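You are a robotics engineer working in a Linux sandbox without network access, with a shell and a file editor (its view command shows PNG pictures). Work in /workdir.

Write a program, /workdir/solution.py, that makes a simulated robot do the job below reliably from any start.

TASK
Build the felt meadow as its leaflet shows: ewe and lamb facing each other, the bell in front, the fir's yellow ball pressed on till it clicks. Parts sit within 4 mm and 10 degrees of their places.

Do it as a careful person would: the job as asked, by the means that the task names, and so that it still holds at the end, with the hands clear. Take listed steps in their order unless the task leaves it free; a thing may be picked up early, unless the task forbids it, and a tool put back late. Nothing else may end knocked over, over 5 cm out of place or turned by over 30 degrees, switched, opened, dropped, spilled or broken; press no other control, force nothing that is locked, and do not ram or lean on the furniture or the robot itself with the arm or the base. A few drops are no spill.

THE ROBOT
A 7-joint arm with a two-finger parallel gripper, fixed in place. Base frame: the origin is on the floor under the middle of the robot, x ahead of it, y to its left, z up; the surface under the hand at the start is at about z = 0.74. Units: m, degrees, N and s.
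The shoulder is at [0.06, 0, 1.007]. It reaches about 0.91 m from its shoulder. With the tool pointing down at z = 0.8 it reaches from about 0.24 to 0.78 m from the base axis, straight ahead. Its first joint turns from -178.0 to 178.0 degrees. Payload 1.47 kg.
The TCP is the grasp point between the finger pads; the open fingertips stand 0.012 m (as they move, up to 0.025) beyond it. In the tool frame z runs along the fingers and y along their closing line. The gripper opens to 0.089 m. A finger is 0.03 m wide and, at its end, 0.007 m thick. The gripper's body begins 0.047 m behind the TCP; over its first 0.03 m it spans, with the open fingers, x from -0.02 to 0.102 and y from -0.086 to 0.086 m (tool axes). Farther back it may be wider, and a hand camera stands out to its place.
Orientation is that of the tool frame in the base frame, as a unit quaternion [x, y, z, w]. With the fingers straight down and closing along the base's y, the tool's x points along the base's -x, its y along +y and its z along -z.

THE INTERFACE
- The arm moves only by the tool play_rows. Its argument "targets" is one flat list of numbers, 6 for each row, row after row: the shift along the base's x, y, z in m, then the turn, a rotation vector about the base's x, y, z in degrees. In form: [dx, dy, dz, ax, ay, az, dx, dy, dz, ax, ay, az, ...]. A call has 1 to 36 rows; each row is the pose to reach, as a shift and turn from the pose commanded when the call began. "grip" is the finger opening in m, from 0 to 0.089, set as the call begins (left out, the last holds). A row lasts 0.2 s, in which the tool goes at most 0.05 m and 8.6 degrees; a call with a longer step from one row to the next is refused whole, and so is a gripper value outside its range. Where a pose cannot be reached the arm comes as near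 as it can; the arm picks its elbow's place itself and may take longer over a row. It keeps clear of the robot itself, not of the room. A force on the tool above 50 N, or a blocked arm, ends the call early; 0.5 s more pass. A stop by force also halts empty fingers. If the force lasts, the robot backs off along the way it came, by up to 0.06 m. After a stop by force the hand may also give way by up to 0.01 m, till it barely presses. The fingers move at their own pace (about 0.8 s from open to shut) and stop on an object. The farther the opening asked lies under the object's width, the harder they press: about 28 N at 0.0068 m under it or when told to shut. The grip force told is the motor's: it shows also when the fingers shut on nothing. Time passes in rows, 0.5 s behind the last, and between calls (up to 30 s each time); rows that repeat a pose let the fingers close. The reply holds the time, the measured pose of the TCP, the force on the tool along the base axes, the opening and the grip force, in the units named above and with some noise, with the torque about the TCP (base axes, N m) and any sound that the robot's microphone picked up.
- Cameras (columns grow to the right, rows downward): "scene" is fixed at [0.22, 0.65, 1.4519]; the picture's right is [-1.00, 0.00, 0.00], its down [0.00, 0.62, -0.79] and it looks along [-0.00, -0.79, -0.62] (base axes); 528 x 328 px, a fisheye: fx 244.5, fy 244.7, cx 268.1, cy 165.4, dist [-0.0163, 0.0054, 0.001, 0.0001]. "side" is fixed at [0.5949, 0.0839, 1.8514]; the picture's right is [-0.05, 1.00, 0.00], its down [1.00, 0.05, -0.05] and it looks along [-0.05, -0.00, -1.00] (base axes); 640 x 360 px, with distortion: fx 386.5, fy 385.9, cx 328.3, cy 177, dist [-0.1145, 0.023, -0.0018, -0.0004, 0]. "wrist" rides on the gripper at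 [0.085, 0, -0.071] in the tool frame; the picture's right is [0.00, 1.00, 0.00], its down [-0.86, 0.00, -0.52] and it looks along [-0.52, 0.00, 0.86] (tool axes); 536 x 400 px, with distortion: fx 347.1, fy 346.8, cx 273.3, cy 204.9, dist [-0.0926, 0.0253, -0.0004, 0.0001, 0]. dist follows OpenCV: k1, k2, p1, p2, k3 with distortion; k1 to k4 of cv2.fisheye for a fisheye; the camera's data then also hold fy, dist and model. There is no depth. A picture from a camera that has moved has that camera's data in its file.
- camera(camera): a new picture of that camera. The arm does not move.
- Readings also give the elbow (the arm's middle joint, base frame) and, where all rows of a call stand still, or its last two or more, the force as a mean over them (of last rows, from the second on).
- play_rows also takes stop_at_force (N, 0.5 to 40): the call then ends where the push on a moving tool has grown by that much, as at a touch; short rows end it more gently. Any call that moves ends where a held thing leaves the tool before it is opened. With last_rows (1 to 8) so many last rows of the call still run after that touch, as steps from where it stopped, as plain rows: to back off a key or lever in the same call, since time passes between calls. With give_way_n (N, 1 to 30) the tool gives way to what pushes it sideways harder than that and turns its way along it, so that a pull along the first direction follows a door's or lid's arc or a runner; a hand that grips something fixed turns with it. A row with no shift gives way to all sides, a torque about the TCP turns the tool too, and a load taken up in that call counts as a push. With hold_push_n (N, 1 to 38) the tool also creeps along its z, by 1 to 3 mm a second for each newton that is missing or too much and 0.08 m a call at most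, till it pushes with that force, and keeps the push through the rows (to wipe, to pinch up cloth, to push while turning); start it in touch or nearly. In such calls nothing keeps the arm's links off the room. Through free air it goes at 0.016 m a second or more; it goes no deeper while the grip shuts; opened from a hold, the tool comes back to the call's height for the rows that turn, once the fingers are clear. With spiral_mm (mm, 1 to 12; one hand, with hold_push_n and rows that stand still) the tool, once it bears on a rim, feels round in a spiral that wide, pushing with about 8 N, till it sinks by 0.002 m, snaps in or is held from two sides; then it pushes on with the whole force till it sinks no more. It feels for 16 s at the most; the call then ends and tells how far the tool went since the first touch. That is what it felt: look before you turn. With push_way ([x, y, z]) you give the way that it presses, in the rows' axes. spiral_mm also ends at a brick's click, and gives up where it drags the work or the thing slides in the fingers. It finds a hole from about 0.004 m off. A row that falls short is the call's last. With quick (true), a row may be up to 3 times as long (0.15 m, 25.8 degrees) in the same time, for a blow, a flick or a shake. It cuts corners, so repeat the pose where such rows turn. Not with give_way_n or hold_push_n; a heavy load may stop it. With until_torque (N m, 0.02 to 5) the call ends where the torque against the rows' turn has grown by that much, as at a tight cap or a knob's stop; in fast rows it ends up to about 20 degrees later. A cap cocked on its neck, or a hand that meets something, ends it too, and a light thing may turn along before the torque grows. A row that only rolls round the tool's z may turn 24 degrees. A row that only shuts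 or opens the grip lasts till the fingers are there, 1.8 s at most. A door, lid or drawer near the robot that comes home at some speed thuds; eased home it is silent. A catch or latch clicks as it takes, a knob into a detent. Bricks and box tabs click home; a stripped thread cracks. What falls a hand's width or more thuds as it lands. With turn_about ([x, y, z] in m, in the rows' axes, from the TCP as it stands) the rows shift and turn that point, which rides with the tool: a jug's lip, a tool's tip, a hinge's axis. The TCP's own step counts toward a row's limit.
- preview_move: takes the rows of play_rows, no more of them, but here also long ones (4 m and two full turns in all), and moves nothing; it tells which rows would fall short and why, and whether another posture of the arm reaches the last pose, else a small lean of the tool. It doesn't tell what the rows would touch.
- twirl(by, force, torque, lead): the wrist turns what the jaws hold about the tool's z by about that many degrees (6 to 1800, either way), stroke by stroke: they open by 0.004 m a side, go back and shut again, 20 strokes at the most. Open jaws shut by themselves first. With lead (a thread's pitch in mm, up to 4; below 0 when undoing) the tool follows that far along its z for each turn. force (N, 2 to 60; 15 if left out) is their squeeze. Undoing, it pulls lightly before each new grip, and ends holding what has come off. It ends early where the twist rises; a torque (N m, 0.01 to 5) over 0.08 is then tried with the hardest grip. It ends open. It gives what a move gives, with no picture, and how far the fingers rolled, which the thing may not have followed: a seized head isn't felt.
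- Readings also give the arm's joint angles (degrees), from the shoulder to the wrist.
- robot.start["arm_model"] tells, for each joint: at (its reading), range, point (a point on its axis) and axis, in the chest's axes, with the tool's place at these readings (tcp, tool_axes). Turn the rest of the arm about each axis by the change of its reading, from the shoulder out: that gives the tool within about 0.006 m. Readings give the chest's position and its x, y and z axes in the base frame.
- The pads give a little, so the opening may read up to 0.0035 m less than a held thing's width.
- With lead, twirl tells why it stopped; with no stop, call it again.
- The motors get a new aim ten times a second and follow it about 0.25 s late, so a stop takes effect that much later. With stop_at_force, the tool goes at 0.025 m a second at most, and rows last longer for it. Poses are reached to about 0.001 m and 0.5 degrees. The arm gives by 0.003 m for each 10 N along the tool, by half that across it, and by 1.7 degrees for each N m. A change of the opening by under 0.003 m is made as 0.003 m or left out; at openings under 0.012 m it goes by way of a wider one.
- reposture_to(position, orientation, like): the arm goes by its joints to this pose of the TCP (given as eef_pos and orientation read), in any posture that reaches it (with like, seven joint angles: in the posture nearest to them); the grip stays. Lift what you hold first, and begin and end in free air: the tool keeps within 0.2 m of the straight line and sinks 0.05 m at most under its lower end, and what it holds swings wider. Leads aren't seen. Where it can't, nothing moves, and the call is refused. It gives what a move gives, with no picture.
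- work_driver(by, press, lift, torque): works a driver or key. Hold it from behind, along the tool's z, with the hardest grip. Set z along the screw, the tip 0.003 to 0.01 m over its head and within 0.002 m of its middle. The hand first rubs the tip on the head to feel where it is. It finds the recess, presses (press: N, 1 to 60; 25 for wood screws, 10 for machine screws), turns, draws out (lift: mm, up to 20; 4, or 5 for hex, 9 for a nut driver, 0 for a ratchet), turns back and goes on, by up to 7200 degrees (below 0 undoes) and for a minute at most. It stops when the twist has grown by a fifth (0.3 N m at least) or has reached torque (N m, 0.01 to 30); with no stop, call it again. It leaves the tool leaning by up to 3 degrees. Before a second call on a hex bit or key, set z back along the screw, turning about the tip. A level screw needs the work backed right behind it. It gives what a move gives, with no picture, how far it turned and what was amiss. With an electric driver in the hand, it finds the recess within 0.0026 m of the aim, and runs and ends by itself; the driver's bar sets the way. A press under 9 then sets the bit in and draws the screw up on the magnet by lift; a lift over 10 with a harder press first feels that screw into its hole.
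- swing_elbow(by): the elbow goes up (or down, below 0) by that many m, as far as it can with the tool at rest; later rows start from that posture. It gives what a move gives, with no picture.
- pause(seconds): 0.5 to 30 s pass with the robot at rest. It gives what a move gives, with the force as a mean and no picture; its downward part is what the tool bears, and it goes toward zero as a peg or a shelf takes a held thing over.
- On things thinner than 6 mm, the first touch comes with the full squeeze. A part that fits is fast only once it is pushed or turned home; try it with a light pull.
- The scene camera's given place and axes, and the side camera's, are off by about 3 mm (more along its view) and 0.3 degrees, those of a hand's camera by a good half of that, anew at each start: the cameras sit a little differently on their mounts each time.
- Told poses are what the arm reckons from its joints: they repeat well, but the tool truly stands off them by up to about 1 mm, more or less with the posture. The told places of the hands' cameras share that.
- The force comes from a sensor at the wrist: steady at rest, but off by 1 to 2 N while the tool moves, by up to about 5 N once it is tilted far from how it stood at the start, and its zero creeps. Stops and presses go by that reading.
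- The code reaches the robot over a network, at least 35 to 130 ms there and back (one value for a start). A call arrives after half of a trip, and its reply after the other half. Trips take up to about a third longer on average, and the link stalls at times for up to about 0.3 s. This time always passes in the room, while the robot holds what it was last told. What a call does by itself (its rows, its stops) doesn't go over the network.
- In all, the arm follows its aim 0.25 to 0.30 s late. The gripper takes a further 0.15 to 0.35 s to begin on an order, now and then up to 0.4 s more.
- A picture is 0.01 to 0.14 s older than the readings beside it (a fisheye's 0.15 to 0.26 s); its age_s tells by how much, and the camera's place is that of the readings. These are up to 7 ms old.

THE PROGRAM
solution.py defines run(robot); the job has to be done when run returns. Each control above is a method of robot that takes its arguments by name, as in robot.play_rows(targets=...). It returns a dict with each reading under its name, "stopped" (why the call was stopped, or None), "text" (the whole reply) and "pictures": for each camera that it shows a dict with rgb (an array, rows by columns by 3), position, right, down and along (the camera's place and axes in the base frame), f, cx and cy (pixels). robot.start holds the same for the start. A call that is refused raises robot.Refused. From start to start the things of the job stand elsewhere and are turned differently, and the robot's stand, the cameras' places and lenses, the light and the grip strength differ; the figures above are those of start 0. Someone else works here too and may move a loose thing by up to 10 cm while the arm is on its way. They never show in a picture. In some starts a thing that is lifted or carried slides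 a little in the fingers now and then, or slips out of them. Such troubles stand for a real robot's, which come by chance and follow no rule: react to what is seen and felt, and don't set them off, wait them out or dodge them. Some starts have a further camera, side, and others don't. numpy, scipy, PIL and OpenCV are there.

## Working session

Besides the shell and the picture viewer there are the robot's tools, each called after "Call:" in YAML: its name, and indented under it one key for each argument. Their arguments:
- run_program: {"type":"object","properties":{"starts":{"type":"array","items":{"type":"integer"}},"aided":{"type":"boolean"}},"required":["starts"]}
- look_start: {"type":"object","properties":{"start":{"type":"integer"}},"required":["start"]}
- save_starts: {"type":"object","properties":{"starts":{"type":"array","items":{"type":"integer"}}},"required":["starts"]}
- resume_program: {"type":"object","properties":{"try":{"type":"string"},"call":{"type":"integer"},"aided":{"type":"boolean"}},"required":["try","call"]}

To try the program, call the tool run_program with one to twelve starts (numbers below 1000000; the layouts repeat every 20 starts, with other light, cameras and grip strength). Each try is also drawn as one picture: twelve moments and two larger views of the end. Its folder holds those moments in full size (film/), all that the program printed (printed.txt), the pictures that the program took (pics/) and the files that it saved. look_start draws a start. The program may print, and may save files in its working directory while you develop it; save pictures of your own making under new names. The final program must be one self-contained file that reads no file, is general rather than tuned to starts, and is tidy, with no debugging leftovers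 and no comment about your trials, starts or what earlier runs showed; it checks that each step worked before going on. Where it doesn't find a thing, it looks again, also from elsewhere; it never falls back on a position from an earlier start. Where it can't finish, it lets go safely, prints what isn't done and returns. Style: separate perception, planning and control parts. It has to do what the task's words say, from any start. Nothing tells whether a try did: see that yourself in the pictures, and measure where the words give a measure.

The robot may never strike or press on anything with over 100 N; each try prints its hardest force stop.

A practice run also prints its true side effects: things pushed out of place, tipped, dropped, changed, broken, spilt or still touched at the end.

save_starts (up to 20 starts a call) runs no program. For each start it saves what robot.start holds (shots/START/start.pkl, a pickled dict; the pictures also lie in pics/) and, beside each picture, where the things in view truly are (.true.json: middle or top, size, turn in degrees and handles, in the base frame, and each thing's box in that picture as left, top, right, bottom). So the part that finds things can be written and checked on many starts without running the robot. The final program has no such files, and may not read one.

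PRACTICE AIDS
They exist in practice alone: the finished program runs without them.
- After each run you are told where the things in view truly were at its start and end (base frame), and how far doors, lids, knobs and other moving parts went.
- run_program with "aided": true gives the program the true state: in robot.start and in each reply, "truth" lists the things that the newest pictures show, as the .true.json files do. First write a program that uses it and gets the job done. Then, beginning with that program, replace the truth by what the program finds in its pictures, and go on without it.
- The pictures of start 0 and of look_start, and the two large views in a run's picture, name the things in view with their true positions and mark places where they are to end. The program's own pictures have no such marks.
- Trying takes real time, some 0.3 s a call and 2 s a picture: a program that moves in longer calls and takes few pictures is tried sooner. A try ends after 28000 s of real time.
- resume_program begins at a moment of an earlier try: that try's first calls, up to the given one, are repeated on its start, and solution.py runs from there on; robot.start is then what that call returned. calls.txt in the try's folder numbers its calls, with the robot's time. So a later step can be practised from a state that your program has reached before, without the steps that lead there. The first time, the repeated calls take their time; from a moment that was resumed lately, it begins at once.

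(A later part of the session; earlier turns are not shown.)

```bash
cd /workdir && cat src/30_plan.py src/40_arm.py
```

```text
# ---------------------------------------------------------------------------------------------
# Planning: grasps, views and paths that the arm reaches and that keep the hand off everything.
# ---------------------------------------------------------------------------------------------

SHOULDER = np.array([60.0, 0.0, 1007.0])
FINGERS_DOWN = np.diag([-1.0, 1.0, -1.0])
LONGEST_STRETCH = 644.0
FINGER_GAPS = (8.0, 5.0, 3.5)   # room between an open finger and a part, best first
ROW_SHIFT, ROW_TURN = 45.0, 7.5


def hand_turn(yaw, lean=0.0, roll=0.0):
    """The tool's orientation: the camera looks toward yaw, and more level the greater the lean."""
    angles = np.stack(np.broadcast_arrays(yaw, np.negative(lean), roll), -1)
    return Rotation.from_euler("ZYX", angles, degrees=True).as_matrix() @ FINGERS_DOWN


def hand_angles(tools):
    """About the angle of the last joint, and the hand's lean and roll."""
    rot = tools[..., :3, :3] @ FINGERS_DOWN
    return (wrap(heading(tools[..., :3, 3] - SHOULDER) + 180 - heading(rot[..., 0])),
            np.degrees(np.arcsin(np.clip(rot[..., 2, 0], -1, 1))),
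            np.degrees(np.arctan2(rot[..., 2, 1], rot[..., 2, 2])))


def flange(tools):
    """Where the hand joins the arm, seen from the shoulder."""
    return tools[..., :3, 3] - 247 * tools[..., :3, 2] - SHOULDER


def stretch(tools):
    """How far the arm's wrist has to be from its shoulder."""
    along, end = tools[..., :3, 2], flange(tools)
    outward = unit(end - along * (end * along).sum(-1, keepdims=True))
    return np.linalg.norm(end - 76 * outward, axis=-1)


def strain(tools):
    """How awkward these poses are for the arm; infinite where it cannot take them."""
    wrist, lean, roll = hand_angles(tools)
    length = stretch(tools)
    cost = (lean / 20) ** 2 + (roll / 12) ** 2 + (wrist / 110) ** 4 + np.maximum(length - 620, 0) / 8
    clear = np.linalg.norm(flange(tools)[..., :2], axis=-1) > 200
    able = clear & (length < LONGEST_STRETCH) & (abs(wrist) < 135) & (abs(lean) < 61) & (abs(roll) < 31)
    return np.where(able, cost, np.inf)


def within_reach(tool):
    """The pose, drawn in toward the robot as far as the arm needs."""
    inward = unit((SHOULDER - tool[:3, 3]) * (1, 1, 0))
    tools = shifted(tool, np.outer(np.arange(0, 150, 3), inward))
    return tools[(stretch(tools) < LONGEST_STRETCH).argmax()]


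def skin(corners, step):
    """Points all over the surface of a convex shape."""
    points = []
    for a, b, c in corners[ConvexHull(corners).simplices]:
        count = int(np.linalg.norm([b - a, c - a, c - b], axis=1).max() / step * 1.5) + 1
        i, j = np.nonzero(np.add.outer(range(count + 1), range(count + 1)) <= count)
        points.append(a + (np.outer(i, b - a) + np.outer(j, c - a)) / count)
    points = np.vstack(points)
    return np.vstack([corners, points[np.unique((points / step).round(), axis=0, return_index=True)[1]]])


@lru_cache(maxsize=None)
def hand_points(opening):
    """Points on the fingers' ends, and points on the rest of the hand."""
    shapes = fingers(opening)
    ends = [skin(corners, 4.5) for corners in shapes[::3]]
    rest = [skin(corners, 13) for corners in shapes[1::3] + shapes[2::3] + HAND[:-2]]
    return np.float32(np.vstack(ends)), np.float32(np.vstack(rest + [skin(corners, 26) for corners in HAND[-2:]]))


class Relief:
    """The heights of the things on the bench, on a grid in the board's frame."""
    CELL = 1.5
    CORNER = np.array([-660.0, -480.0])
    SHAPE = (860, 600)

    def __init__(self, board, ground=None):
        self.board, self.back = board, inverse(board.pose)
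        self.heights = np.full(self.SHAPE, TABLE_TOP, np.float32) if ground is None else ground.copy()

    def cells(self, points):
        flat = (points @ np.float32(self.back[:2, :3].T) + np.float32(self.back[:2, 3] - self.CORNER)) / self.CELL + 0.5
        return tuple(np.moveaxis(np.clip(flat, 0, np.subtract(self.SHAPE, 1)).astype(np.int32), -1, 0))

    def grid(self):
        """The places of the rows and of the columns in the board's frame."""
        return [corner + self.CELL * index for corner, index in zip(self.CORNER, np.ogrid[:self.SHAPE[0], :self.SHAPE[1]])]

    def height(self, points):
        return self.heights[self.cells(points)]

    def on_table(self, point):
        x, y, _ = carry(self.back, point)
        return -500 < x < 425 and -190 < y < 205

    def plus(self, *things):
        out = Relief(self.board, self.heights)
        for thing, piece in ((thing, piece) for thing in things for piece in thing.part.pieces if piece.faces is None):
            rows, columns = (np.arange(i.min(), i.max() + 1) for i in self.cells(carry(thing.pose, piece.corners)))
            cells = np.stack(np.meshgrid(rows, columns, indexing="ij"), -1).reshape(-1, 2)
            above = np.c_[cells * self.CELL + self.CORNER, np.full(len(cells), 500)]
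            into = inverse(thing.pose) @ self.board.pose
            drops = piece.entry(carry(into, above), -into[:3, 2])
            index = tuple(cells.T)
            out.heights[index] = np.maximum(out.heights[index], self.board.pose[2, 3] + 500 - drops)
        return out


class Space:
    """Where the hand may be. A pose that clears the relief can be reached straight from above."""

    def __init__(self, relief):
        self.relief = relief
        heights = np.maximum(relief.heights, furniture(*relief.grid()), dtype=np.float32)
        self.tight, self.roomy, self.wide = (
            cv2.dilate(heights, cv2.getStructuringElement(cv2.MORPH_ELLIPSE, (size, size))) for size in (3, 7, 11))

    def _above(self, tools, points, *maps):
        points = np.float32(points) @ np.float32(np.swapaxes(tools[:, :3, :3], 1, 2)) + np.float32(tools[:, None, :3, 3])
        cells = self.relief.cells(points)
        return [(points[..., 2] - heights[cells]).min(1) for heights in maps]

    def room(self, tools, opening):
        """How much lower the hand could go at each pose, and whether its fingers come close to something."""
        ends, rest = hand_points(round(opening))
        tight, roomy = self._above(tools, ends, self.tight, self.roomy)
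        return np.minimum(tight - 0.7, self._above(tools, rest, self.wide)[0] - 3), roomy < np.minimum(tight - 2, 0)

    def headroom(self, tools, opening, load=np.zeros((0, 3))):
        """How far the hand and its load are above everything near them, and how far above the board."""
        ends, rest = hand_points(round(opening))
        points = np.vstack([ends[::3], rest, load])
        return self._above(tools, points, self.wide, np.broadcast_to(MAT_TOP, self.wide.shape))

    def hides(self, tools, targets):
        """Whether something stands between the camera and each target."""
        eyes = tools[:, :3, :3] @ CAMERA_AT + tools[:, :3, 3]
        points = targets + (eyes - targets) * np.linspace(0.15, 0.9, 30)[:, None, None]
        return (points[..., 2] < self.relief.height(points)).any(0)


def view_pose(target, yaw, dip, distance):
    rot = hand_turn(yaw, CAMERA_DIP - dip)
    along = rot @ [-np.cos(np.radians(CAMERA_DIP)), 0, np.sin(np.radians(CAMERA_DIP))]
    return pose(target - along * np.asarray(distance)[..., None] - rot @ CAMERA_AT, rot)


def plan_view(space, target, yaws, dip, distance, load):
    """The tool's pose for a look at a target, as near as may be to one of these yaws."""
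    yaw, dips, scale = np.array(list(product(yaws[0] + np.arange(0, 360, 12), dip + np.arange(-8, 41, 8), (1, 1.2, 1.5, 2)))).T
    tools = view_pose(target, yaw, dips, distance * scale)
    aside = abs(wrap(np.subtract.outer(yaw, yaws))).min(1)
    costs = 0.2 * strain(raised(tools, 15)) + (aside / 30) ** 2 + ((dips - dip) / 14) ** 2 + 4 * (scale - 1)
    costs += 6 * space.hides(tools, target)
    for chosen in np.array_split(np.argsort(costs), 12):
        near, low = space.headroom(tools[chosen], WIDEST, load)
        free = chosen[(near > 20) & (low > 75) & np.isfinite(costs[chosen])]
        if len(free):
            return tools[free[0]]
    raise Trouble("there is no place to look from")


def state_of(tool):
    """A pose as (x, y, z, wrist, lean, roll); paths run straight in these."""
    return np.r_[tool[:3, 3], hand_angles(tool)]


def tools_at(states):
    yaws = heading(states[:, :3] - SHOULDER) + 180 - states[:, 3]
    return pose(states[:, :3], hand_turn(yaws, states[:, 4], states[:, 5]))


def paced(states, step):
    """Tool poses, a row apart, along a line of states that lie close together."""
    turns = np.linalg.norm(swing(tools_at(states[:-1]), tools_at(states[1:])), axis=1)
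    shifts = np.linalg.norm(np.diff(states[:, :3], axis=0), axis=1)
    effort = np.cumsum(np.r_[0, np.maximum(shifts / step, turns / ROW_TURN)])
    marks = np.linspace(0, effort[-1], int(effort[-1]) + 2)[1:]
    return list(tools_at(np.column_stack([np.interp(marks, effort, column) for column in states.T])))


def straight(start, goal, step):
    return paced(np.linspace(start, goal, 30), step)


def arch(heights):
    """The lowest line over these heights that never sags."""
    index = np.arange(len(heights))
    top = np.sort(ConvexHull(np.c_[np.r_[index, 0, index[-1]], np.r_[heights, 0, 0]]).vertices)[:-2]
    return np.interp(index, top, heights[top])


def flight(space, start, goal, opening, load):
    """Rows that rise, cross over everything and come down; None if the arm cannot go that way."""
    length = np.linalg.norm((goal - start)[:2])
    share = np.linspace(0, 1, int(max(length / 8, abs(goal - start)[3:].max() / 3)) + 3)
    states = start + np.outer(share, goal - start)
    tools = tools_at(states)
    near, low = space.headroom(tools, opening, load)
    underway = np.minimum(share, 1 - share) * length > 60
    lift = arch(states[:, 2] + np.max([0 * near, 15 - near, np.where(underway, 80 - low, 0)], axis=0)) - states[:, 2]
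    if stretch(raised(tools, lift)).max() > LONGEST_STRETCH + 5:
        return None
    states[:, 2] += lift
    rows = paced(states, ROW_SHIFT)
    if lift[0] > 2:
        rise = straight(start, states[0], 30)
        rows = rise + rise[-1:] + rows
    if lift[-1] > 2:
        rows += rows[-1:] + straight(states[-1], goal, 25)
    return rows


def home_pose(board):
    """A pose high over the near side of the board, clear of everything."""
    bearing = heading(board.pose[:3, 3] - SHOULDER)
    return pose(SHOULDER * (1, 1, 0) + turn(UP, bearing) @ (410, 0, 1050), hand_turn(bearing + 180))


def plan_route(space, start, goal, opening, load):
    """Rows to the goal: straight over, or else by way of the open middle of the board, turning there."""
    end = state_of(goal)
    ways = [[start, end]]
    for x in (0, 200):
        hub = carry(space.relief.board.pose, (x, -110, 190))
        ways.append([start, np.r_[hub, start[3:]], np.r_[hub, end[3:]], end])
    for way in ways:
        legs = [flight(space, a, b, opening, load) for a, b in zip(way, way[1:])]
        if None not in legs:
            return sum(legs, [])[:-1] + [goal]
    raise Trouble("there is no free way")


@dataclass(eq=False)
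class Grasp:
    hold: Hold
    tool: np.ndarray
    opening: float
    held: np.ndarray            # the part's pose in the tool frame


@dataclass(eq=False)
class Placing:
    goal: np.ndarray            # the part's pose
    opening: float
    short: float                # how far above its goal the part has to be let go


@dataclass(eq=False)
class Target:
    """The poses in which a part may end, how far above them it first touches, and from where it may drop."""
    goals: np.ndarray
    depth: float
    slack: float


def twins(part):
    """The turns of a part that leave it as it was."""
    spins = pose(rot=turn(UP, np.arange(0, 360, 15 if part.round else 360)))
    flipped = pose((0, 0, part.height), turn([1.0, 0, 0], 180)) @ spins
    return np.vstack([spins, flipped]) if part.reversible else spins


def grips(part):
    """Each way to hold a part: its hold, the tool's pose in the part's frame, and its cost."""
    for rank, hold in enumerate(part.holds):
        for way, roll, lean in product(hold.ways or (90,), hold.rolls, np.arange(-180, 180, 7.5)):
            rot = hand_turn(way - 90, 0, roll) @ turn([0, 1.0, 0], -lean)
            for slide, (shallow, bite) in product((0, 4, -4, 8, -8, 11.5, -11.5), enumerate(hold.bites)):
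                at = hold.at + rot @ (slide, 0, bite - fingertip(hold.width))
                yield hold, pose(at, rot), 5 * rank + shallow + (slide / (5 if hold.shut else 8)) ** 2 + abs(roll) / 2


def clearances(shut_space, open_space, tools, width, slack=0.0, depth=1.0):
    """For each pose: the cost of the best opening, that opening, and how far short the hand has to stop."""
    shut, cramped = shut_space.room(tools, width)
    options = []
    for rank, spare in enumerate(FINGER_GAPS):
        opening = min(width + 2 * spare, WIDEST)
        room, close = open_space.room(tools, opening)
        short = np.maximum(-np.minimum(room, shut), 0)
        cost = 0.7 * rank + 1.5 * (close | cramped) + 4 * short / depth
        options.append([np.where(short <= slack, cost, np.inf), np.full(len(tools), opening), short])
    options = np.array(options)
    return options[options[:, 0].argmin(0), :, np.arange(len(tools))].T


def reach_costs(tools, rise):
    return np.maximum(strain(tools), strain(raised(tools, rise)))


def place_costs(space, tools, width, target, goals):
    costs, openings, shorts = clearances(space, space, tools, width, target.slack, target.depth)
    return costs + 2 * space.hides(raised(tools, target.depth + 40), goals[:, :3, 3] + UP * (target.depth + 3)), openings, shorts


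def plan_grasp(space, thing, target, wrist, variety=0):
    """The best grasp of a thing that also lets the hand put it on the target, or None.
    After a failure, variety makes other grasps come first."""
    holds, local, own = zip(*grips(thing.part))
    local = np.array(local)[:, None]
    starts, beside = thing.pose @ twins(thing.part), Space(space.relief.plus(thing))
    rng, whim = np.random.default_rng(variety), min(variety, 3)
    picks, places = starts @ local, target.goals @ local
    pick_strain = reach_costs(picks, 25) + abs(hand_angles(picks)[0] - wrist) / 150 + rng.random(len(starts)) * whim
    place_strain = reach_costs(places, target.depth + 15)
    own = own + rng.random(len(own)) * whim
    bounds = own + pick_strain.min(1) + place_strain.min(1)
    best, least = None, np.inf
    for k in np.argsort(bounds):
        if bounds[k] >= least:
            break
        a, b = (np.flatnonzero(costs[k] - costs[k].min() < least - bounds[k]) for costs in (pick_strain, place_strain))
        taking, openings, _ = clearances(space, beside, picks[k, a], holds[k].width)
        if taking.min() + bounds[k] >= least:
            continue
        putting = place_costs(space, places[k, b], holds[k].width, target, target.goals[b])[0]
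        turning = abs(np.subtract.outer(hand_angles(picks[k, a])[0], hand_angles(places[k, b])[0])) / 200
        totals = own[k] + np.add.outer(taking + pick_strain[k, a], putting + place_strain[k, b]) + turning
        if totals.min() < least:
            least, i = totals.min(), totals.min(1).argmin()
            best = Grasp(holds[k], picks[k, a[i]], openings[i], inverse(local[k, 0]))
    return best


def plan_placing(space, held, width, target, wrist, stickiness=200):
    """The best way to put what the hand holds on the target, or None."""
    tools = target.goals @ inverse(held)
    costs, openings, shorts = place_costs(space, tools, width, target, target.goals)
    costs = costs + reach_costs(tools, target.depth + 15) + abs(hand_angles(tools)[0] - wrist) / stickiness
    best = costs.argmin()
    return Placing(target.goals[best], openings[best], shorts[best]) if np.isfinite(costs[best]) else None


def seat_target(seat, base):
    return Target(base.pose @ seat.at @ twins(seat.part), seat.depth, seat.depth - seat.enough)


def freest_spot(relief, thing):
    """A place on the board with room for a thing, in easy reach and not far from where it is."""
    x, y = relief.grid()
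    free = cv2.distanceTransform(np.uint8(abs(relief.heights - MAT_TOP) < 1), cv2.DIST_L2, 5) * relief.CELL
    spots = carry(relief.board.pose, np.stack(np.broadcast_arrays(x, y, MAT_TOP - TABLE_TOP), -1)[::4, ::4])
    merit = (np.minimum(free[::4, ::4], thing.part.radius + 35) - np.linalg.norm(spots - thing.middle, axis=-1) / 60
             - np.maximum(np.linalg.norm((spots - SHOULDER)[..., :2], axis=-1) - 600, 0) / 4)
    return spots.reshape(-1, 3)[merit.argmax()]


def parking_targets(relief, thing):
    """Ways to set a thing down: upright first, then ever more tilted.
    A ball that would roll away is laid on a hole of the empty rack."""
    free, cradle = freest_spot(relief, thing), carry(relief.board.pose, CRADLE)
    for tilt in (0, 15, 30, 60, 90, 120, 150, 180):
        spot = cradle if thing.part in BALLS and tilt > 30 else free
        tips = turn([[1.0, 0, 0], [-1, 0, 0], [0, 1, 0], [0, -1, 0]][:4 if tilt else 1], tilt)
        rots = (turn(UP, np.arange(0, 360, 15))[:, None] @ tips).reshape(-1, 3, 3)
        at = spot - rots @ thing.part.middle
        at[:, 2] = spot[2] - (rots[:, 2] @ thing.part.corners.T).min(1)
        yield Target(pose(at, rots), 6.0, 6.0)


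def sighting(tool, load, point):
    """The tool's pose drawn aside till the camera sees a point past the fingers and their load."""
    def bearing(points):
        return np.degrees(np.arctan2(CAMERA_AT[0] - points[..., 0], points[..., 2] - CAMERA_AT[2]))

    edge = bearing(np.vstack([load, box((PAD,), (0,), (-10, 25))])).min()
    for back in range(0, 80, 5):
        aside = shifted(tool, -back * unit(tool[:3, 0] * (1, 1, 0)))
        if bearing(carry(inverse(aside), point)) < edge - 5:
            break
    return aside


def next_probe(touches):
    """Where to feel for a hole next, after touches at (x, y, depth) round the place where it was seen.
    Where the hole's mouth is bevelled, a part sinks the deeper the nearer it is to the middle."""
    spots, touches = np.mgrid[-3:3.1:0.2, -3:3.1:0.2].reshape(2, -1).T, np.array(touches)
    off, misfit = np.linalg.norm(spots[:, None] - touches[:, :2], axis=2), np.inf
    for bevel, doubt in ((2, 0), (0, 3)):
        rims = touches[:, 2] - np.maximum(bevel - off, 0)
        rim = rims.mean(1)
        misfit = np.minimum(misfit, doubt + 2 * np.log1p(((rims - rim[:, None]) / 0.35) ** 2).sum(1) + (rim / 1.2) ** 2)
    return spots[(misfit + ((spots / 1.2) ** 2).sum(1) + 12 * np.exp(-(off / 0.55) ** 2).sum(1)).argmin()]


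# ---------------------------------------------------------------------------------------------
# Control: the arm's moves and what it feels.
# ---------------------------------------------------------------------------------------------

class Dropped(Trouble):
    """What the hand held has slipped out."""


class Short(Trouble):
    """The arm has not reached the pose that it was told."""


class Arm:
    def __init__(self, robot):
        self.robot = robot
        self.clicked = False        # whether a click has been heard since the last part was taken
        self._read(robot.start)
        self.aim = self.pose        # the pose that the arm was last told to hold

    def _read(self, reply):
        self.pose = pose(1000 * np.array(reply["eef_pos"]), Rotation.from_quat(reply["orientation"]).as_matrix())
        self.force = np.array(reply.get("mean force", reply["force"]))
        self.opening, self.squeeze = 1000 * reply["grip_width"], reply["gripper_force"]
        self.last_joint, self.elbow = reply["joint angles"][6], 1000 * np.array(reply["elbow"])
        self.clicked |= any(word in reply.get("text", "").partition("heard")[2] for word in ("snap", "click"))

    @property
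    def state(self):
        """The aim as (x, y, z, wrist, lean, roll), with the wrist's angle on the side where the joint is."""
        state = state_of(self.aim)
        state[3] = self.last_joint + wrap(state[3] - self.last_joint)
        return state

    @property
    def wound_up(self):
        """Whether the elbow has sunk to one side, or the wrist's joints have turned against each other."""
        reach = flange(self.pose)
        swivel = angle_between(np.cross(reach, self.elbow - SHOULDER), np.cross(reach, UP))
        return swivel > 62 or abs(wrap(self.last_joint - hand_angles(self.pose)[0])) > 70

    def unwind(self, home):
        """Goes by the joints to the home pose, with the elbow up and the wrist straight."""
        if self.pose[2, 3] < home[2, 3] - 90:
            raise Trouble("the hand is too low for the arm to unwind")
        try:
            self._read(self.robot.reposture_to(position=(home[:3, 3] / 1000).tolist(),
                                               orientation=Rotation.from_matrix(home[:3, :3]).as_quat().tolist(),
                                               like=[float(heading(home[:3, 3] - SHOULDER)), -10, 0, 115, 0, 70, 0]))
        except self.robot.Refused as refusal:
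            raise Trouble(f"the arm does not unwind: {refusal}") from None
        self.aim = home if self._off(home) < 1.5 else self.pose

    def play(self, poses, opening=None, **options):
        """Goes through the poses, one a row; tells whether a touch that was asked for ended the move."""
        if opening is not None:
            options["grip"] = float(opening) / 1000
        for first in range(0, len(poses), 36):
            rows, start = np.array(poses[first:first + 36]), self.aim
            shifts = (rows[:, :3, 3] - start[:3, 3]) / 1000
            try:
                reply = self.robot.play_rows(targets=np.c_[shifts, swing(start, rows)].ravel().tolist(), **options)
            except self.robot.Refused as refusal:
                raise Trouble(f"a move was refused: {refusal}") from None
            self._read(reply)
            self.aim, stopped = rows[-1], reply["stopped"]
            if not stopped:
                continue
            self.aim = self.pose
            if "row's line" in stopped:
                way = unit(shifts[-1])
                self.aim = pose(start[:3, 3] + way * (way @ (self.pose[:3, 3] - start[:3, 3])), self.pose[:3, :3])
            if "as much as was asked" in stopped:
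                return True
            raise (Dropped if "left the tool" in stopped else Trouble)(stopped)
        return False

    def _off(self, goal):
        """How far the hand is from a pose; a degree counts as 1.5 mm."""
        return max(gap(self.pose, goal), 1.5 * np.linalg.norm(swing(self.pose, goal)))

    def travel(self, rows, opening=None):
        """Goes through free air and checks that it arrived."""
        self.play(rows + rows[-1:], opening)
        if self._off(rows[-1]) > 1.5:
            self.aim = self.pose
        if self._off(rows[-1]) > 6:
            raise Short("the arm falls short")

    def line(self, goal, step):
        return straight(self.state, state_of(goal), step)

    def slide(self, by, step=15):
        """Shifts the hand in a straight line, or as near to it as the arm reaches."""
        self.travel(self.line(within_reach(shifted(self.aim, by)), step))

    def feel(self, goal, force, step=5):
        """Goes toward a pose in a straight line; tells whether it touched something on the way."""
        return self.play(self.line(goal, step) + [goal], stop_at_force=force)

    def settle(self, goal):
        """Makes up for what is missing of a pose that the hand has all but reached."""
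        for _ in range(3):
            if self._off(goal) > 0.65:
                self.aim = self.pose
                self.play([goal, goal])

    def rest(self, at=None):
        """Stands still at a pose close by, and gives the force there."""
        self.play(3 * [self.aim if at is None else at])
        return self.force

    def grip(self, opening):
        self.play([self.aim], opening)

    def ease_shut(self, opening):
        """Closes lightly and waits, since the fingers may overshoot and open again before they come to rest."""
        still, widths = self.aim, []
        for _ in range(10):
            with suppress(Dropped):
                self.play(3 * [still], None if widths else opening)
            widths.append(self.opening)
            if len(widths) > 2 and np.ptp(widths[-3:]) < 0.3 and self.opening > opening - 0.9:
                break
        self.aim = still

    def pinch(self, width):
        """Squeezes a soft part to a width. The fingers make no small steps, so each new try begins from open."""
        wide, ask = self.opening, width - 0.6
        for again in range(4):
            if again:
                self.grip(wide)
            self.ease_shut(ask)
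            if abs(self.opening - width) < 0.5:
                break
            ask += 0.7 * np.clip(width - self.opening, -1, 1)

    def holds(self, hold):
        """Whether the fingers press on something that is about as wide as it should be."""
        return -6 < self.opening - hold.width < 3 and self.squeeze > (0.3 if hold.shut else 5)

    def keeps(self, hold):
        """Whether anything is still between the fingers; a light grip is tightened to tell."""
        with suppress(Dropped):
            if hold.shut:
                self.ease_shut(hold.shut - 4)
            self.rest()
        return self.opening > 3 and self.squeeze > 1

    def picture(self):
        return self.robot.camera(camera="wrist")["pictures"]["wrist"]
```

```bash
cd /workdir && cat src/50_job.py
```

```text
# ---------------------------------------------------------------------------------------------
# The job: survey the bench, then put each part in its seat in the leaflet's order.
# ---------------------------------------------------------------------------------------------

TRIES = 16                      # for each seat
PROBES = 8                      # touches on the rim of a hole before the hand looks again


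class Job:
    def __init__(self, robot):
        self.arm, self.scene = Arm(robot), Scene()
        self.held = self.hold = None        # the part in the hand, posed in the tool frame, and how it is held
        self.done = set()                   # the seats that have been checked

    # Moving and looking

    @property
    def load(self):
        """The corners of what the hand holds, in the tool frame."""
        return carry(self.held.pose, self.held.part.corners) if self.held else np.zeros((0, 3))

    @property
    def ahead(self):
        """The yaw with which the camera looks across the board toward the robot's side."""
        return heading(-self.scene.board.pose[:3, 1])

    def go(self, goal, opening=None):
        """Takes the hand and its load to a pose; the fingers close in free air before, and open after."""
        arm, space = self.arm, Space(self.scene.relief())
        change = 0 if opening is None else opening - arm.opening
        if change < -3:
            lack = 8 - min(space.headroom(arm.aim[None], size)[0][0] for size in (arm.opening, opening))
            if lack > 0:
                arm.slide(UP * min(lack, 160), 30)
            arm.grip(opening)
        if arm.wound_up:
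            with suppress(Trouble):
                self.unwind(space)
        try:
            arm.travel(plan_route(space, arm.state, goal, arm.opening, self.load))
        except Short:
            self.unwind(space)
            arm.travel(plan_route(space, arm.state, goal, arm.opening, self.load))
        if change > 3:
            arm.grip(opening)

    def unwind(self, space):
        """The arm picks its postures itself and can wind itself up; it is set right high over the board."""
        arm, home = self.arm, home_pose(self.scene.board)
        with suppress(Short):
            arm.travel(plan_route(space, arm.state, home, arm.opening, self.load))
        arm.unwind(home)

    def look(self):
        return View(self.arm.picture(), self.arm.pose, self.arm.opening, self.scene.tone, self.scene.mount)

    def look_at(self, target, yaws, dip, distance):
        tool = plan_view(Space(self.scene.relief()), target, np.array(yaws), dip, distance, self.load)
        self.go(tool, None if self.held else WIDEST)
        view = self.look()
        if self.held:
            view.clear &= ~view.shadow([carry(view.tool, self.load)], 5)
        return view

    def look_again(self, target, views):
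        """Adds a close view of a point from a side that none of these views has."""
        taken = np.array([heading(-view.tool[:3, 0]) for view in views] or [heading(-self.arm.aim[:3, 0])])
        apart = 65 if len(taken) == 1 else 125
        yaws = np.r_[taken + apart, taken - apart]
        fresh = [yaw for yaw in yaws if abs(wrap(yaw - taken)).min() > 0.7 * apart]
        views.append(self.look_at(target, fresh or yaws, 58, 175))

    # The survey

    def find_board(self):
        """Looks down from high up, in a fan round the robot, till the whole board has been seen."""
        arm, scene, views = self.arm, self.scene, []
        arm.slide(UP * max(1100 - arm.aim[2, 3], 1), ROW_SHIFT)
        for bearing in (20, 50, -10, 80, -40, 110, -70):
            target = SHOULDER * (1, 1, 0) + turn(UP, bearing) @ (490, 0, MAT_TOP)
            arm.travel(arm.line(view_pose(target, bearing + 180, 92, 570), ROW_SHIFT), WIDEST)
            picture = arm.picture()
            scene.tone = board_tone(picture["rgb"]) if scene.tone is None else scene.tone
            if scene.tone is not None:
                views.append(View(picture, arm.pose, arm.opening, scene.tone, scene.mount))
                found = rectangle(views, "mat", MAT_TOP)
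                if found and abs(np.array(found[1]) - np.ptp(BOARD.corners, axis=0)[:2]).max() < 20:
                    facing = 180 * (carry(inverse(found[0]), SHOULDER)[1] > 0)
                    return scene.lay_out(Thing(BOARD, found[0] @ pose((0, 0, TABLE_TOP - MAT_TOP), turn(UP, facing))))
        raise Trouble("the board is not to be seen")

    def scan(self, aside, height):
        """Pictures of the whole board from above."""
        spots = [carry(self.scene.board.pose, (x, -10, MAT_TOP - TABLE_TOP)) for x in (-340, -170, 0, 170, 320)]
        if gap(pose(spots[-1]), self.arm.pose) < gap(pose(spots[0]), self.arm.pose):
            spots.reverse()
        return [self.look_at(spot, [self.ahead + aside], 90, height) for spot in spots]

    def round_the_slab(self, dip, distance):
        """Pictures of the slab from three sides."""
        middle = raised(self.scene.slab.pose, SLAB_HEIGHT)[:3, 3]
        return [self.look_at(middle, [self.ahead + aside], dip + more, distance) for aside, more in ((-75, 0), (0, 12), (75, 0))]

    def survey(self):
        """Measures the camera's mount, the board and the slab; gives the pictures."""
        scene = self.scene
        for aside in (0, 40, -40):
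            views = self.scan(aside, 380)
            if scene.slab is None:
                scene.mount = calibrate(views)
            board, slab = flat_thing(BOARD, views, TABLE_TOP), flat_thing(SLAB, views, MAT_TOP, scene.slab)
            if board and slab:
                break
        else:
            raise Trouble("the slab is not to be seen")
        if scene.slab:
            scene.move(scene.slab, slab.pose)
        scene.lay_out(board, slab)
        close = self.round_the_slab(70, 300)
        scene.move(slab, refine(slab, close, scene.things, (2, 2, 0.01, 0.01, 0.01, 1), (4, 3, 2)).pose)
        return views + close

    def search(self, seat):
        """The loose part for a seat, or None if it turns out to sit there.
        A missing part is looked for where it last was, and then everywhere."""
        scene, part = self.scene, seat.part
        if scene.lacks(part) and part in scene.last_seen:
            spot = np.r_[scene.last_seen.pop(part)[:2], MAT_TOP]
            near_seat = np.linalg.norm((spot - (scene.base(seat).pose @ seat.at)[:3, 3])[:2]) < 30
            if near_seat and self.inspect(seat) is not None:
                return None
            scene.spot(part, [self.look_at(spot, [heading(SHOULDER - spot) + aside], 78, 290) for aside in (-50, 50)])
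        for aside, height in ((0, 330), (60, 300), (-60, 300)):
            if not scene.loose(part) or scene.lacks(part) and not aside:
                scene.spot(part, self.scan(aside, height))
        if scene.loose(part):
            return scene.loose(part)[0]
        scene.mistaken.clear()
        if self.inspect(seat) is None:
            raise Trouble(f"the {part.name} is not to be seen")
        return None

    # Taking a part

    def choose(self, thing, seat, variety):
        """A grasp and a parking target: none if the part can go straight to its seat,
        else a free spot where a part that lies tipped or hemmed in is set down first."""
        space = Space(self.scene.relief(thing))
        direct = [seat_target(seat, self.scene.base(seat))]
        parking = list(parking_targets(space.relief, thing))
        slender = thing.part in (BLACK_LEG, BROWN_LEG, TRUNK)
        targets = direct + parking if slender or thing.tilt < 8 else parking[:1] + direct * (thing.tilt < 35) + parking[1:]
        for target in targets:
            grasp = plan_grasp(space, thing, target, self.arm.state[3], variety)
            if grasp:
                return grasp, None if target in direct else target
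        return None, None

    def hover(self, thing, grasp, above):
        """Brings the open fingers over a thing."""
        top = carry(thing.pose, thing.part.corners)[:, 2].max()
        self.go(within_reach(raised(grasp.tool, above + max(top - grasp.tool[2, 3], 0))), grasp.opening)

    def approach(self, thing, seat, variety):
        """Measures a thing from the side and from right above, and from more sides while there is doubt.
        A ball is seen from low down all round, since its hole may point any way."""
        scene, views = self.scene, []
        grasp, parking = self.choose(thing, seat, variety)
        if not (grasp and scene.on_stand(thing)):
            yaw = heading(-grasp.tool[:3, 0] if grasp else SHOULDER - thing.middle)
            views.append(self.look_at(thing.middle, [yaw + 70, yaw - 70], 62, 170))
            scene.update(thing, views)
            grasp, parking = self.choose(thing, seat, variety)
        for aside in (-120, -40, 40, 120) if thing.part in BALLS else ():
            views.append(self.look_at(thing.middle, [heading(SHOULDER - thing.middle) + aside], 45, 170))
        for look in range(3):
            if grasp and look == 0:
                self.hover(thing, grasp, 45)
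                views.append(self.look())
            else:
                self.look_again(thing.middle, views)
            sure = scene.update(thing, views)
            grasp, parking = self.choose(thing, seat, variety)
            if sure and grasp:
                break
        if grasp is None:
            raise Trouble(f"there is no way to grip the {thing.part.name}")
        return grasp, parking

    def take(self, thing, grasp):
        arm, hold = self.arm, grasp.hold
        self.hover(thing, grasp, 30)
        if arm.feel(raised(grasp.tool, 25), 4) or arm.feel(raised(grasp.tool, 3), 4):
            raise Trouble(f"the fingers met something at the {thing.part.name}")
        arm.settle(raised(grasp.tool, 3))
        if arm.feel(grasp.tool, 3, 1.5):
            arm.slide(UP * 0.7)
        (arm.pinch if hold.shut else arm.grip)(hold.shut)
        if not arm.holds(hold):
            arm.grip(grasp.opening)
            raise Trouble(f"the grip on the {thing.part.name} is not as planned")
        held = inverse(arm.pose) @ grasp.tool @ grasp.held
        held[1, 3] -= carry(held, hold.at)[1]
        self.scene.forget(thing)
        self.held, self.hold, arm.clicked = Thing(thing.part, held), hold, False
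        arm.slide(UP * 18, 6)

    # Putting it down

    def placing(self, target, stickiness):
        space = Space(self.scene.relief())
        return plan_placing(space, self.held.pose, self.hold.width, target, self.arm.state[3], stickiness)

    def release(self, opening):
        thing = Thing(self.held.part, self.arm.pose @ self.held.pose)
        self.arm.grip(opening)
        self.held = None
        self.scene.things.append(thing)
        return thing

    def park(self, targets):
        """Sets down what the hand holds on a free spot."""
        arm = self.arm
        placing = next(filter(None, (self.placing(target, 200) for target in targets)), None)
        if placing is None:
            raise Trouble(f"there is no way to set the {self.held.part.name} down")
        tool = raised(placing.goal @ inverse(self.held.pose), placing.short)
        self.go(raised(tool, 20))
        arm.feel(raised(tool, 0 if placing.short else -3), 3, 2.5)
        self.release(placing.opening)
        arm.slide(UP * 20)

    def sight(self, seat):
        """Hovers over a seat and measures both it and the part in the hand; tells whether the seat is there."""
        arm, scene, held = self.arm, self.scene, self.held
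        base = scene.base(seat)
        placing = self.placing(seat_target(seat, base), 200)
        if placing is None:
            raise Trouble(f"the {held.part.name} does not reach its seat as it is held")
        mouth = carry(base.pose @ seat.at, np.add(seat.mouth, UP * seat.depth))
        hover = raised(placing.goal @ inverse(held.pose), seat.depth + 35)
        self.go(within_reach(sighting(hover, self.load, mouth)))
        if not arm.holds(self.hold):
            raise Trouble(f"the {held.part.name} is not in the hand as planned")
        view = self.look()
        fitted = scene.fit_held(Thing(held.part, arm.pose @ held.pose), self.hold, view)
        held.pose = inverse(arm.pose) @ fitted.pose
        return scene.fit_base(seat, view, fitted)

    def line_up(self, entry, axis):
        """Brings the part in the hand to just above its seat."""
        arm = self.arm
        if arm.feel(within_reach(shifted(entry, axis * 15)), 5):
            raise Trouble(f"something is in the way of the {self.held.part.name}")
        if not arm.feel(shifted(entry, axis * 4), 4):
            arm.settle(shifted(entry, axis * 4))

    def ease_on(self, seat, placing):
        """Lowers the lightly held ball over the trunk, step by step; tells whether it met nothing.
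        A leaning trunk gives way only toward upright, so the ball is aimed a little to that side."""
        arm, axis = self.arm, self.scene.base(seat).pose[:3, 2]
        entry = shifted(placing.goal @ inverse(self.held.pose), axis * seat.depth - 0.3 * TRUNK.height * axis * (1, 1, 0))
        self.line_up(entry, axis)
        idle = arm.rest()
        for depth in np.minimum((1, 2, 3, 4, 5.5, 8), seat.depth - placing.short):
            if (arm.rest(shifted(entry, -axis * depth)) - idle) @ axis > 0.6:
                arm.slide(axis * (15 + depth), 5)
                return False
        return True

    def insert(self, seat, placing):
        """Lowers the part into its seat, and feels for the hole if it sits on the rim; tells whether it went in."""
        arm, axis = self.arm, self.scene.base(seat).pose[:3, 2]
        start = entry = shifted(placing.goal @ inverse(self.held.pose), axis * seat.depth)
        mouth, travel = carry(self.held.pose, seat.mouth), seat.depth - placing.short
        touches, lags = [], []
        self.line_up(entry, axis)
        for _ in range(PROBES):
            for force in (3, 6):
                arm.feel(shifted(start, -axis * (travel + (0 if placing.short else 6))), force, 2)
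                off = carry(arm.pose, mouth) - carry(entry, mouth)
                sunk = -off @ axis
                if sunk > travel - 1.5:
                    break
            if sunk > seat.enough:
                return True
            touches.append([*(off + axis * sunk)[:2], sunk])
            lags.append(touches[-1][:2] - (start - entry)[:2, 3])
            start = shifted(entry, [*next_probe(touches) - np.mean(lags, axis=0), 0])
            lifted = shifted(arm.aim, axis * max(2.5 + sunk, 2.5))
            arm.play(arm.line(lifted, 4) + [lifted] + 2 * [shifted(start, axis * max(2.5, 2.5 - sunk))])
        arm.slide(axis * 12)
        return False

    def put(self, seat):
        for _ in range(3):
            if not self.sight(seat):
                self.survey()
                if not self.sight(seat):
                    raise Trouble(f"the {seat.base.name} is not where it was")
            placing = self.placing(seat_target(seat, self.scene.base(seat)), 10)
            if placing and (self.ease_on if seat.part is BALL else self.insert)(seat, placing):
                self.scene.seated[seat] = self.release(placing.opening)
                return self.arm.slide(UP * 20)
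        raise Trouble(f"the {seat.part.name} does not go in")

    # Checking and pressing home

    def inspect(self, seat):
        """How much too high a part stands in its seat, seen from up to three sides; None if it is not there."""
        views, middle = [], carry(self.scene.base(seat).pose @ seat.at, seat.part.middle)
        for _ in range(3):
            self.look_again(middle, views)
            high = self.scene.fit_seated(seat, views)
            if high is not None and high < 2.8:
                break
        return high

    def press(self, seat, most):
        """Presses a part down with the shut fingertips, till it clicks or the force is this much."""
        arm, thing = self.arm, self.scene.seated[seat]
        axis = self.scene.base(seat).pose[:3, 2]
        top = carry(thing.pose, np.add(seat.mouth, UP * thing.part.height))
        rots = np.array([hand_turn(heading(SHOULDER - top) + aside, lean) for aside, lean in product((0, -40, 40), range(0, -21, -4))])
        tools = pose(top - rots[..., 2] * fingertip(0), rots)
        tool = tools[reach_costs(tools, 10).argmin()]
        self.go(within_reach(raised(tool, 25)), 0)
        arm.feel(raised(tool, 4), 4)
        arm.settle(raised(tool, 4))
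        idle, clicked = arm.force, arm.clicked
        arm.feel(shifted(tool, -axis * 14), 3, 1.5)
        for _ in range(30):
            off = tool[:3, 3] - arm.pose[:3, 3]
            if arm.clicked > clicked or (arm.force - idle) @ axis > most or off @ axis > 16:
                break
            arm.play(2 * [shifted(arm.aim, 0.7 * (off - axis * (off @ axis)) - 1.6 * axis)])
        arm.play([shifted(arm.aim, axis * rise) for rise in (8, 16, 24)])
        arm.aim = arm.pose

    def confirm(self, seat):
        """Checks that a part sits in its seat, and presses it home if it has to be."""
        for presses in range(4):
            high = self.inspect(seat)
            if high is None or seat.part in TIERS and high > 6:
                break
            silent = seat.part is BALL and not self.arm.clicked and presses < 2
            if not silent and (high < 2.8 or seat.part in TIERS or presses > 1 and high < 3.8):
                return self.done.add(seat)
            self.press(seat, 42 if seat.part is BALL else 8)
        self.scene.forget(self.scene.seated[seat])
        raise Trouble(f"the {seat.part.name} does not sit in its place")

    def review(self):
        """Looks the whole meadow over; seats that seem amiss have to be checked again."""
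        views = self.round_the_slab(58, 330)
        for seat in SEATS:
            if seat.part not in (BLACK_LEG, BROWN_LEG, TRUNK, *TIERS):
                high = self.scene.fit_seated(seat, views)
                if high is None or high > 3.5:
                    self.done.discard(seat)

    # The whole

    def step(self, seat, variety):
        """Takes a part to its seat and checks it there, or only sets it down so that it can be gripped anew."""
        thing = None if seat in self.scene.seated else self.search(seat)
        if thing:
            grasp, parking = self.approach(thing, seat, variety)
            self.take(thing, grasp)
            if parking:
                return self.park([parking])
            self.put(seat)
        self.confirm(seat)

    def free_the_hand(self):
        """After a trouble: backs off, and sets down what the hand still holds."""
        arm = self.arm
        for last_resort in (False, False, True):
            with suppress(Trouble):
                if self.held and not arm.keeps(self.hold):
                    self.scene.last_seen[self.held.part], self.held = arm.pose[:3, 3], None
                if self.held and last_resort:
                    arm.feel(raised(arm.aim, TABLE_TOP - arm.aim[2, 3]), 3)
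                    self.release(min(self.hold.width + 10, WIDEST))
                arm.slide(UP * 25)
                if self.held:
                    self.park(parking_targets(self.scene.relief(), Thing(self.held.part, arm.pose @ self.held.pose)))
                return

    def persist(self, action):
        """Does something that only looks, with up to three tries."""
        for _ in range(2):
            try:
                return action()
            except Trouble as trouble:
                print(f"Trouble while looking: {trouble}")
                self.free_the_hand()
        return action()

    def fill(self, seat):
        """Works on a seat till its part sits there."""
        failures, self.scene.mistaken = 0, []
        for _ in range(TRIES):
            try:
                self.step(seat, failures)
            except Trouble as trouble:
                print(f"Trouble with the {seat.part.name}: {trouble}")
                failures += 1
                self.free_the_hand()
            if seat not in self.missing():
                return
        raise Trouble(f"the {seat.part.name} could not be put in its place")

    def missing(self):
        return [seat for seat in SEATS if seat not in self.done or seat not in self.scene.seated]

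    def build(self):
        self.persist(self.find_board)
        self.scene.take_stock(self.persist(self.survey))
        for review in (True, False):
            while self.missing():
                self.done &= set(self.scene.seated)
                self.fill(self.missing()[0])
            if review:
                self.persist(self.review)
        self.arm.slide(UP * 60, 30)


def run(robot):
    job = Job(robot)
    try:
        job.build()
    except Trouble as trouble:
        print(f"Stopped: {trouble}")
    missing = [seat.part.name for seat in job.missing()]
    print("Not done: " + ", ".join(missing) if missing else "The meadow is built.")
```

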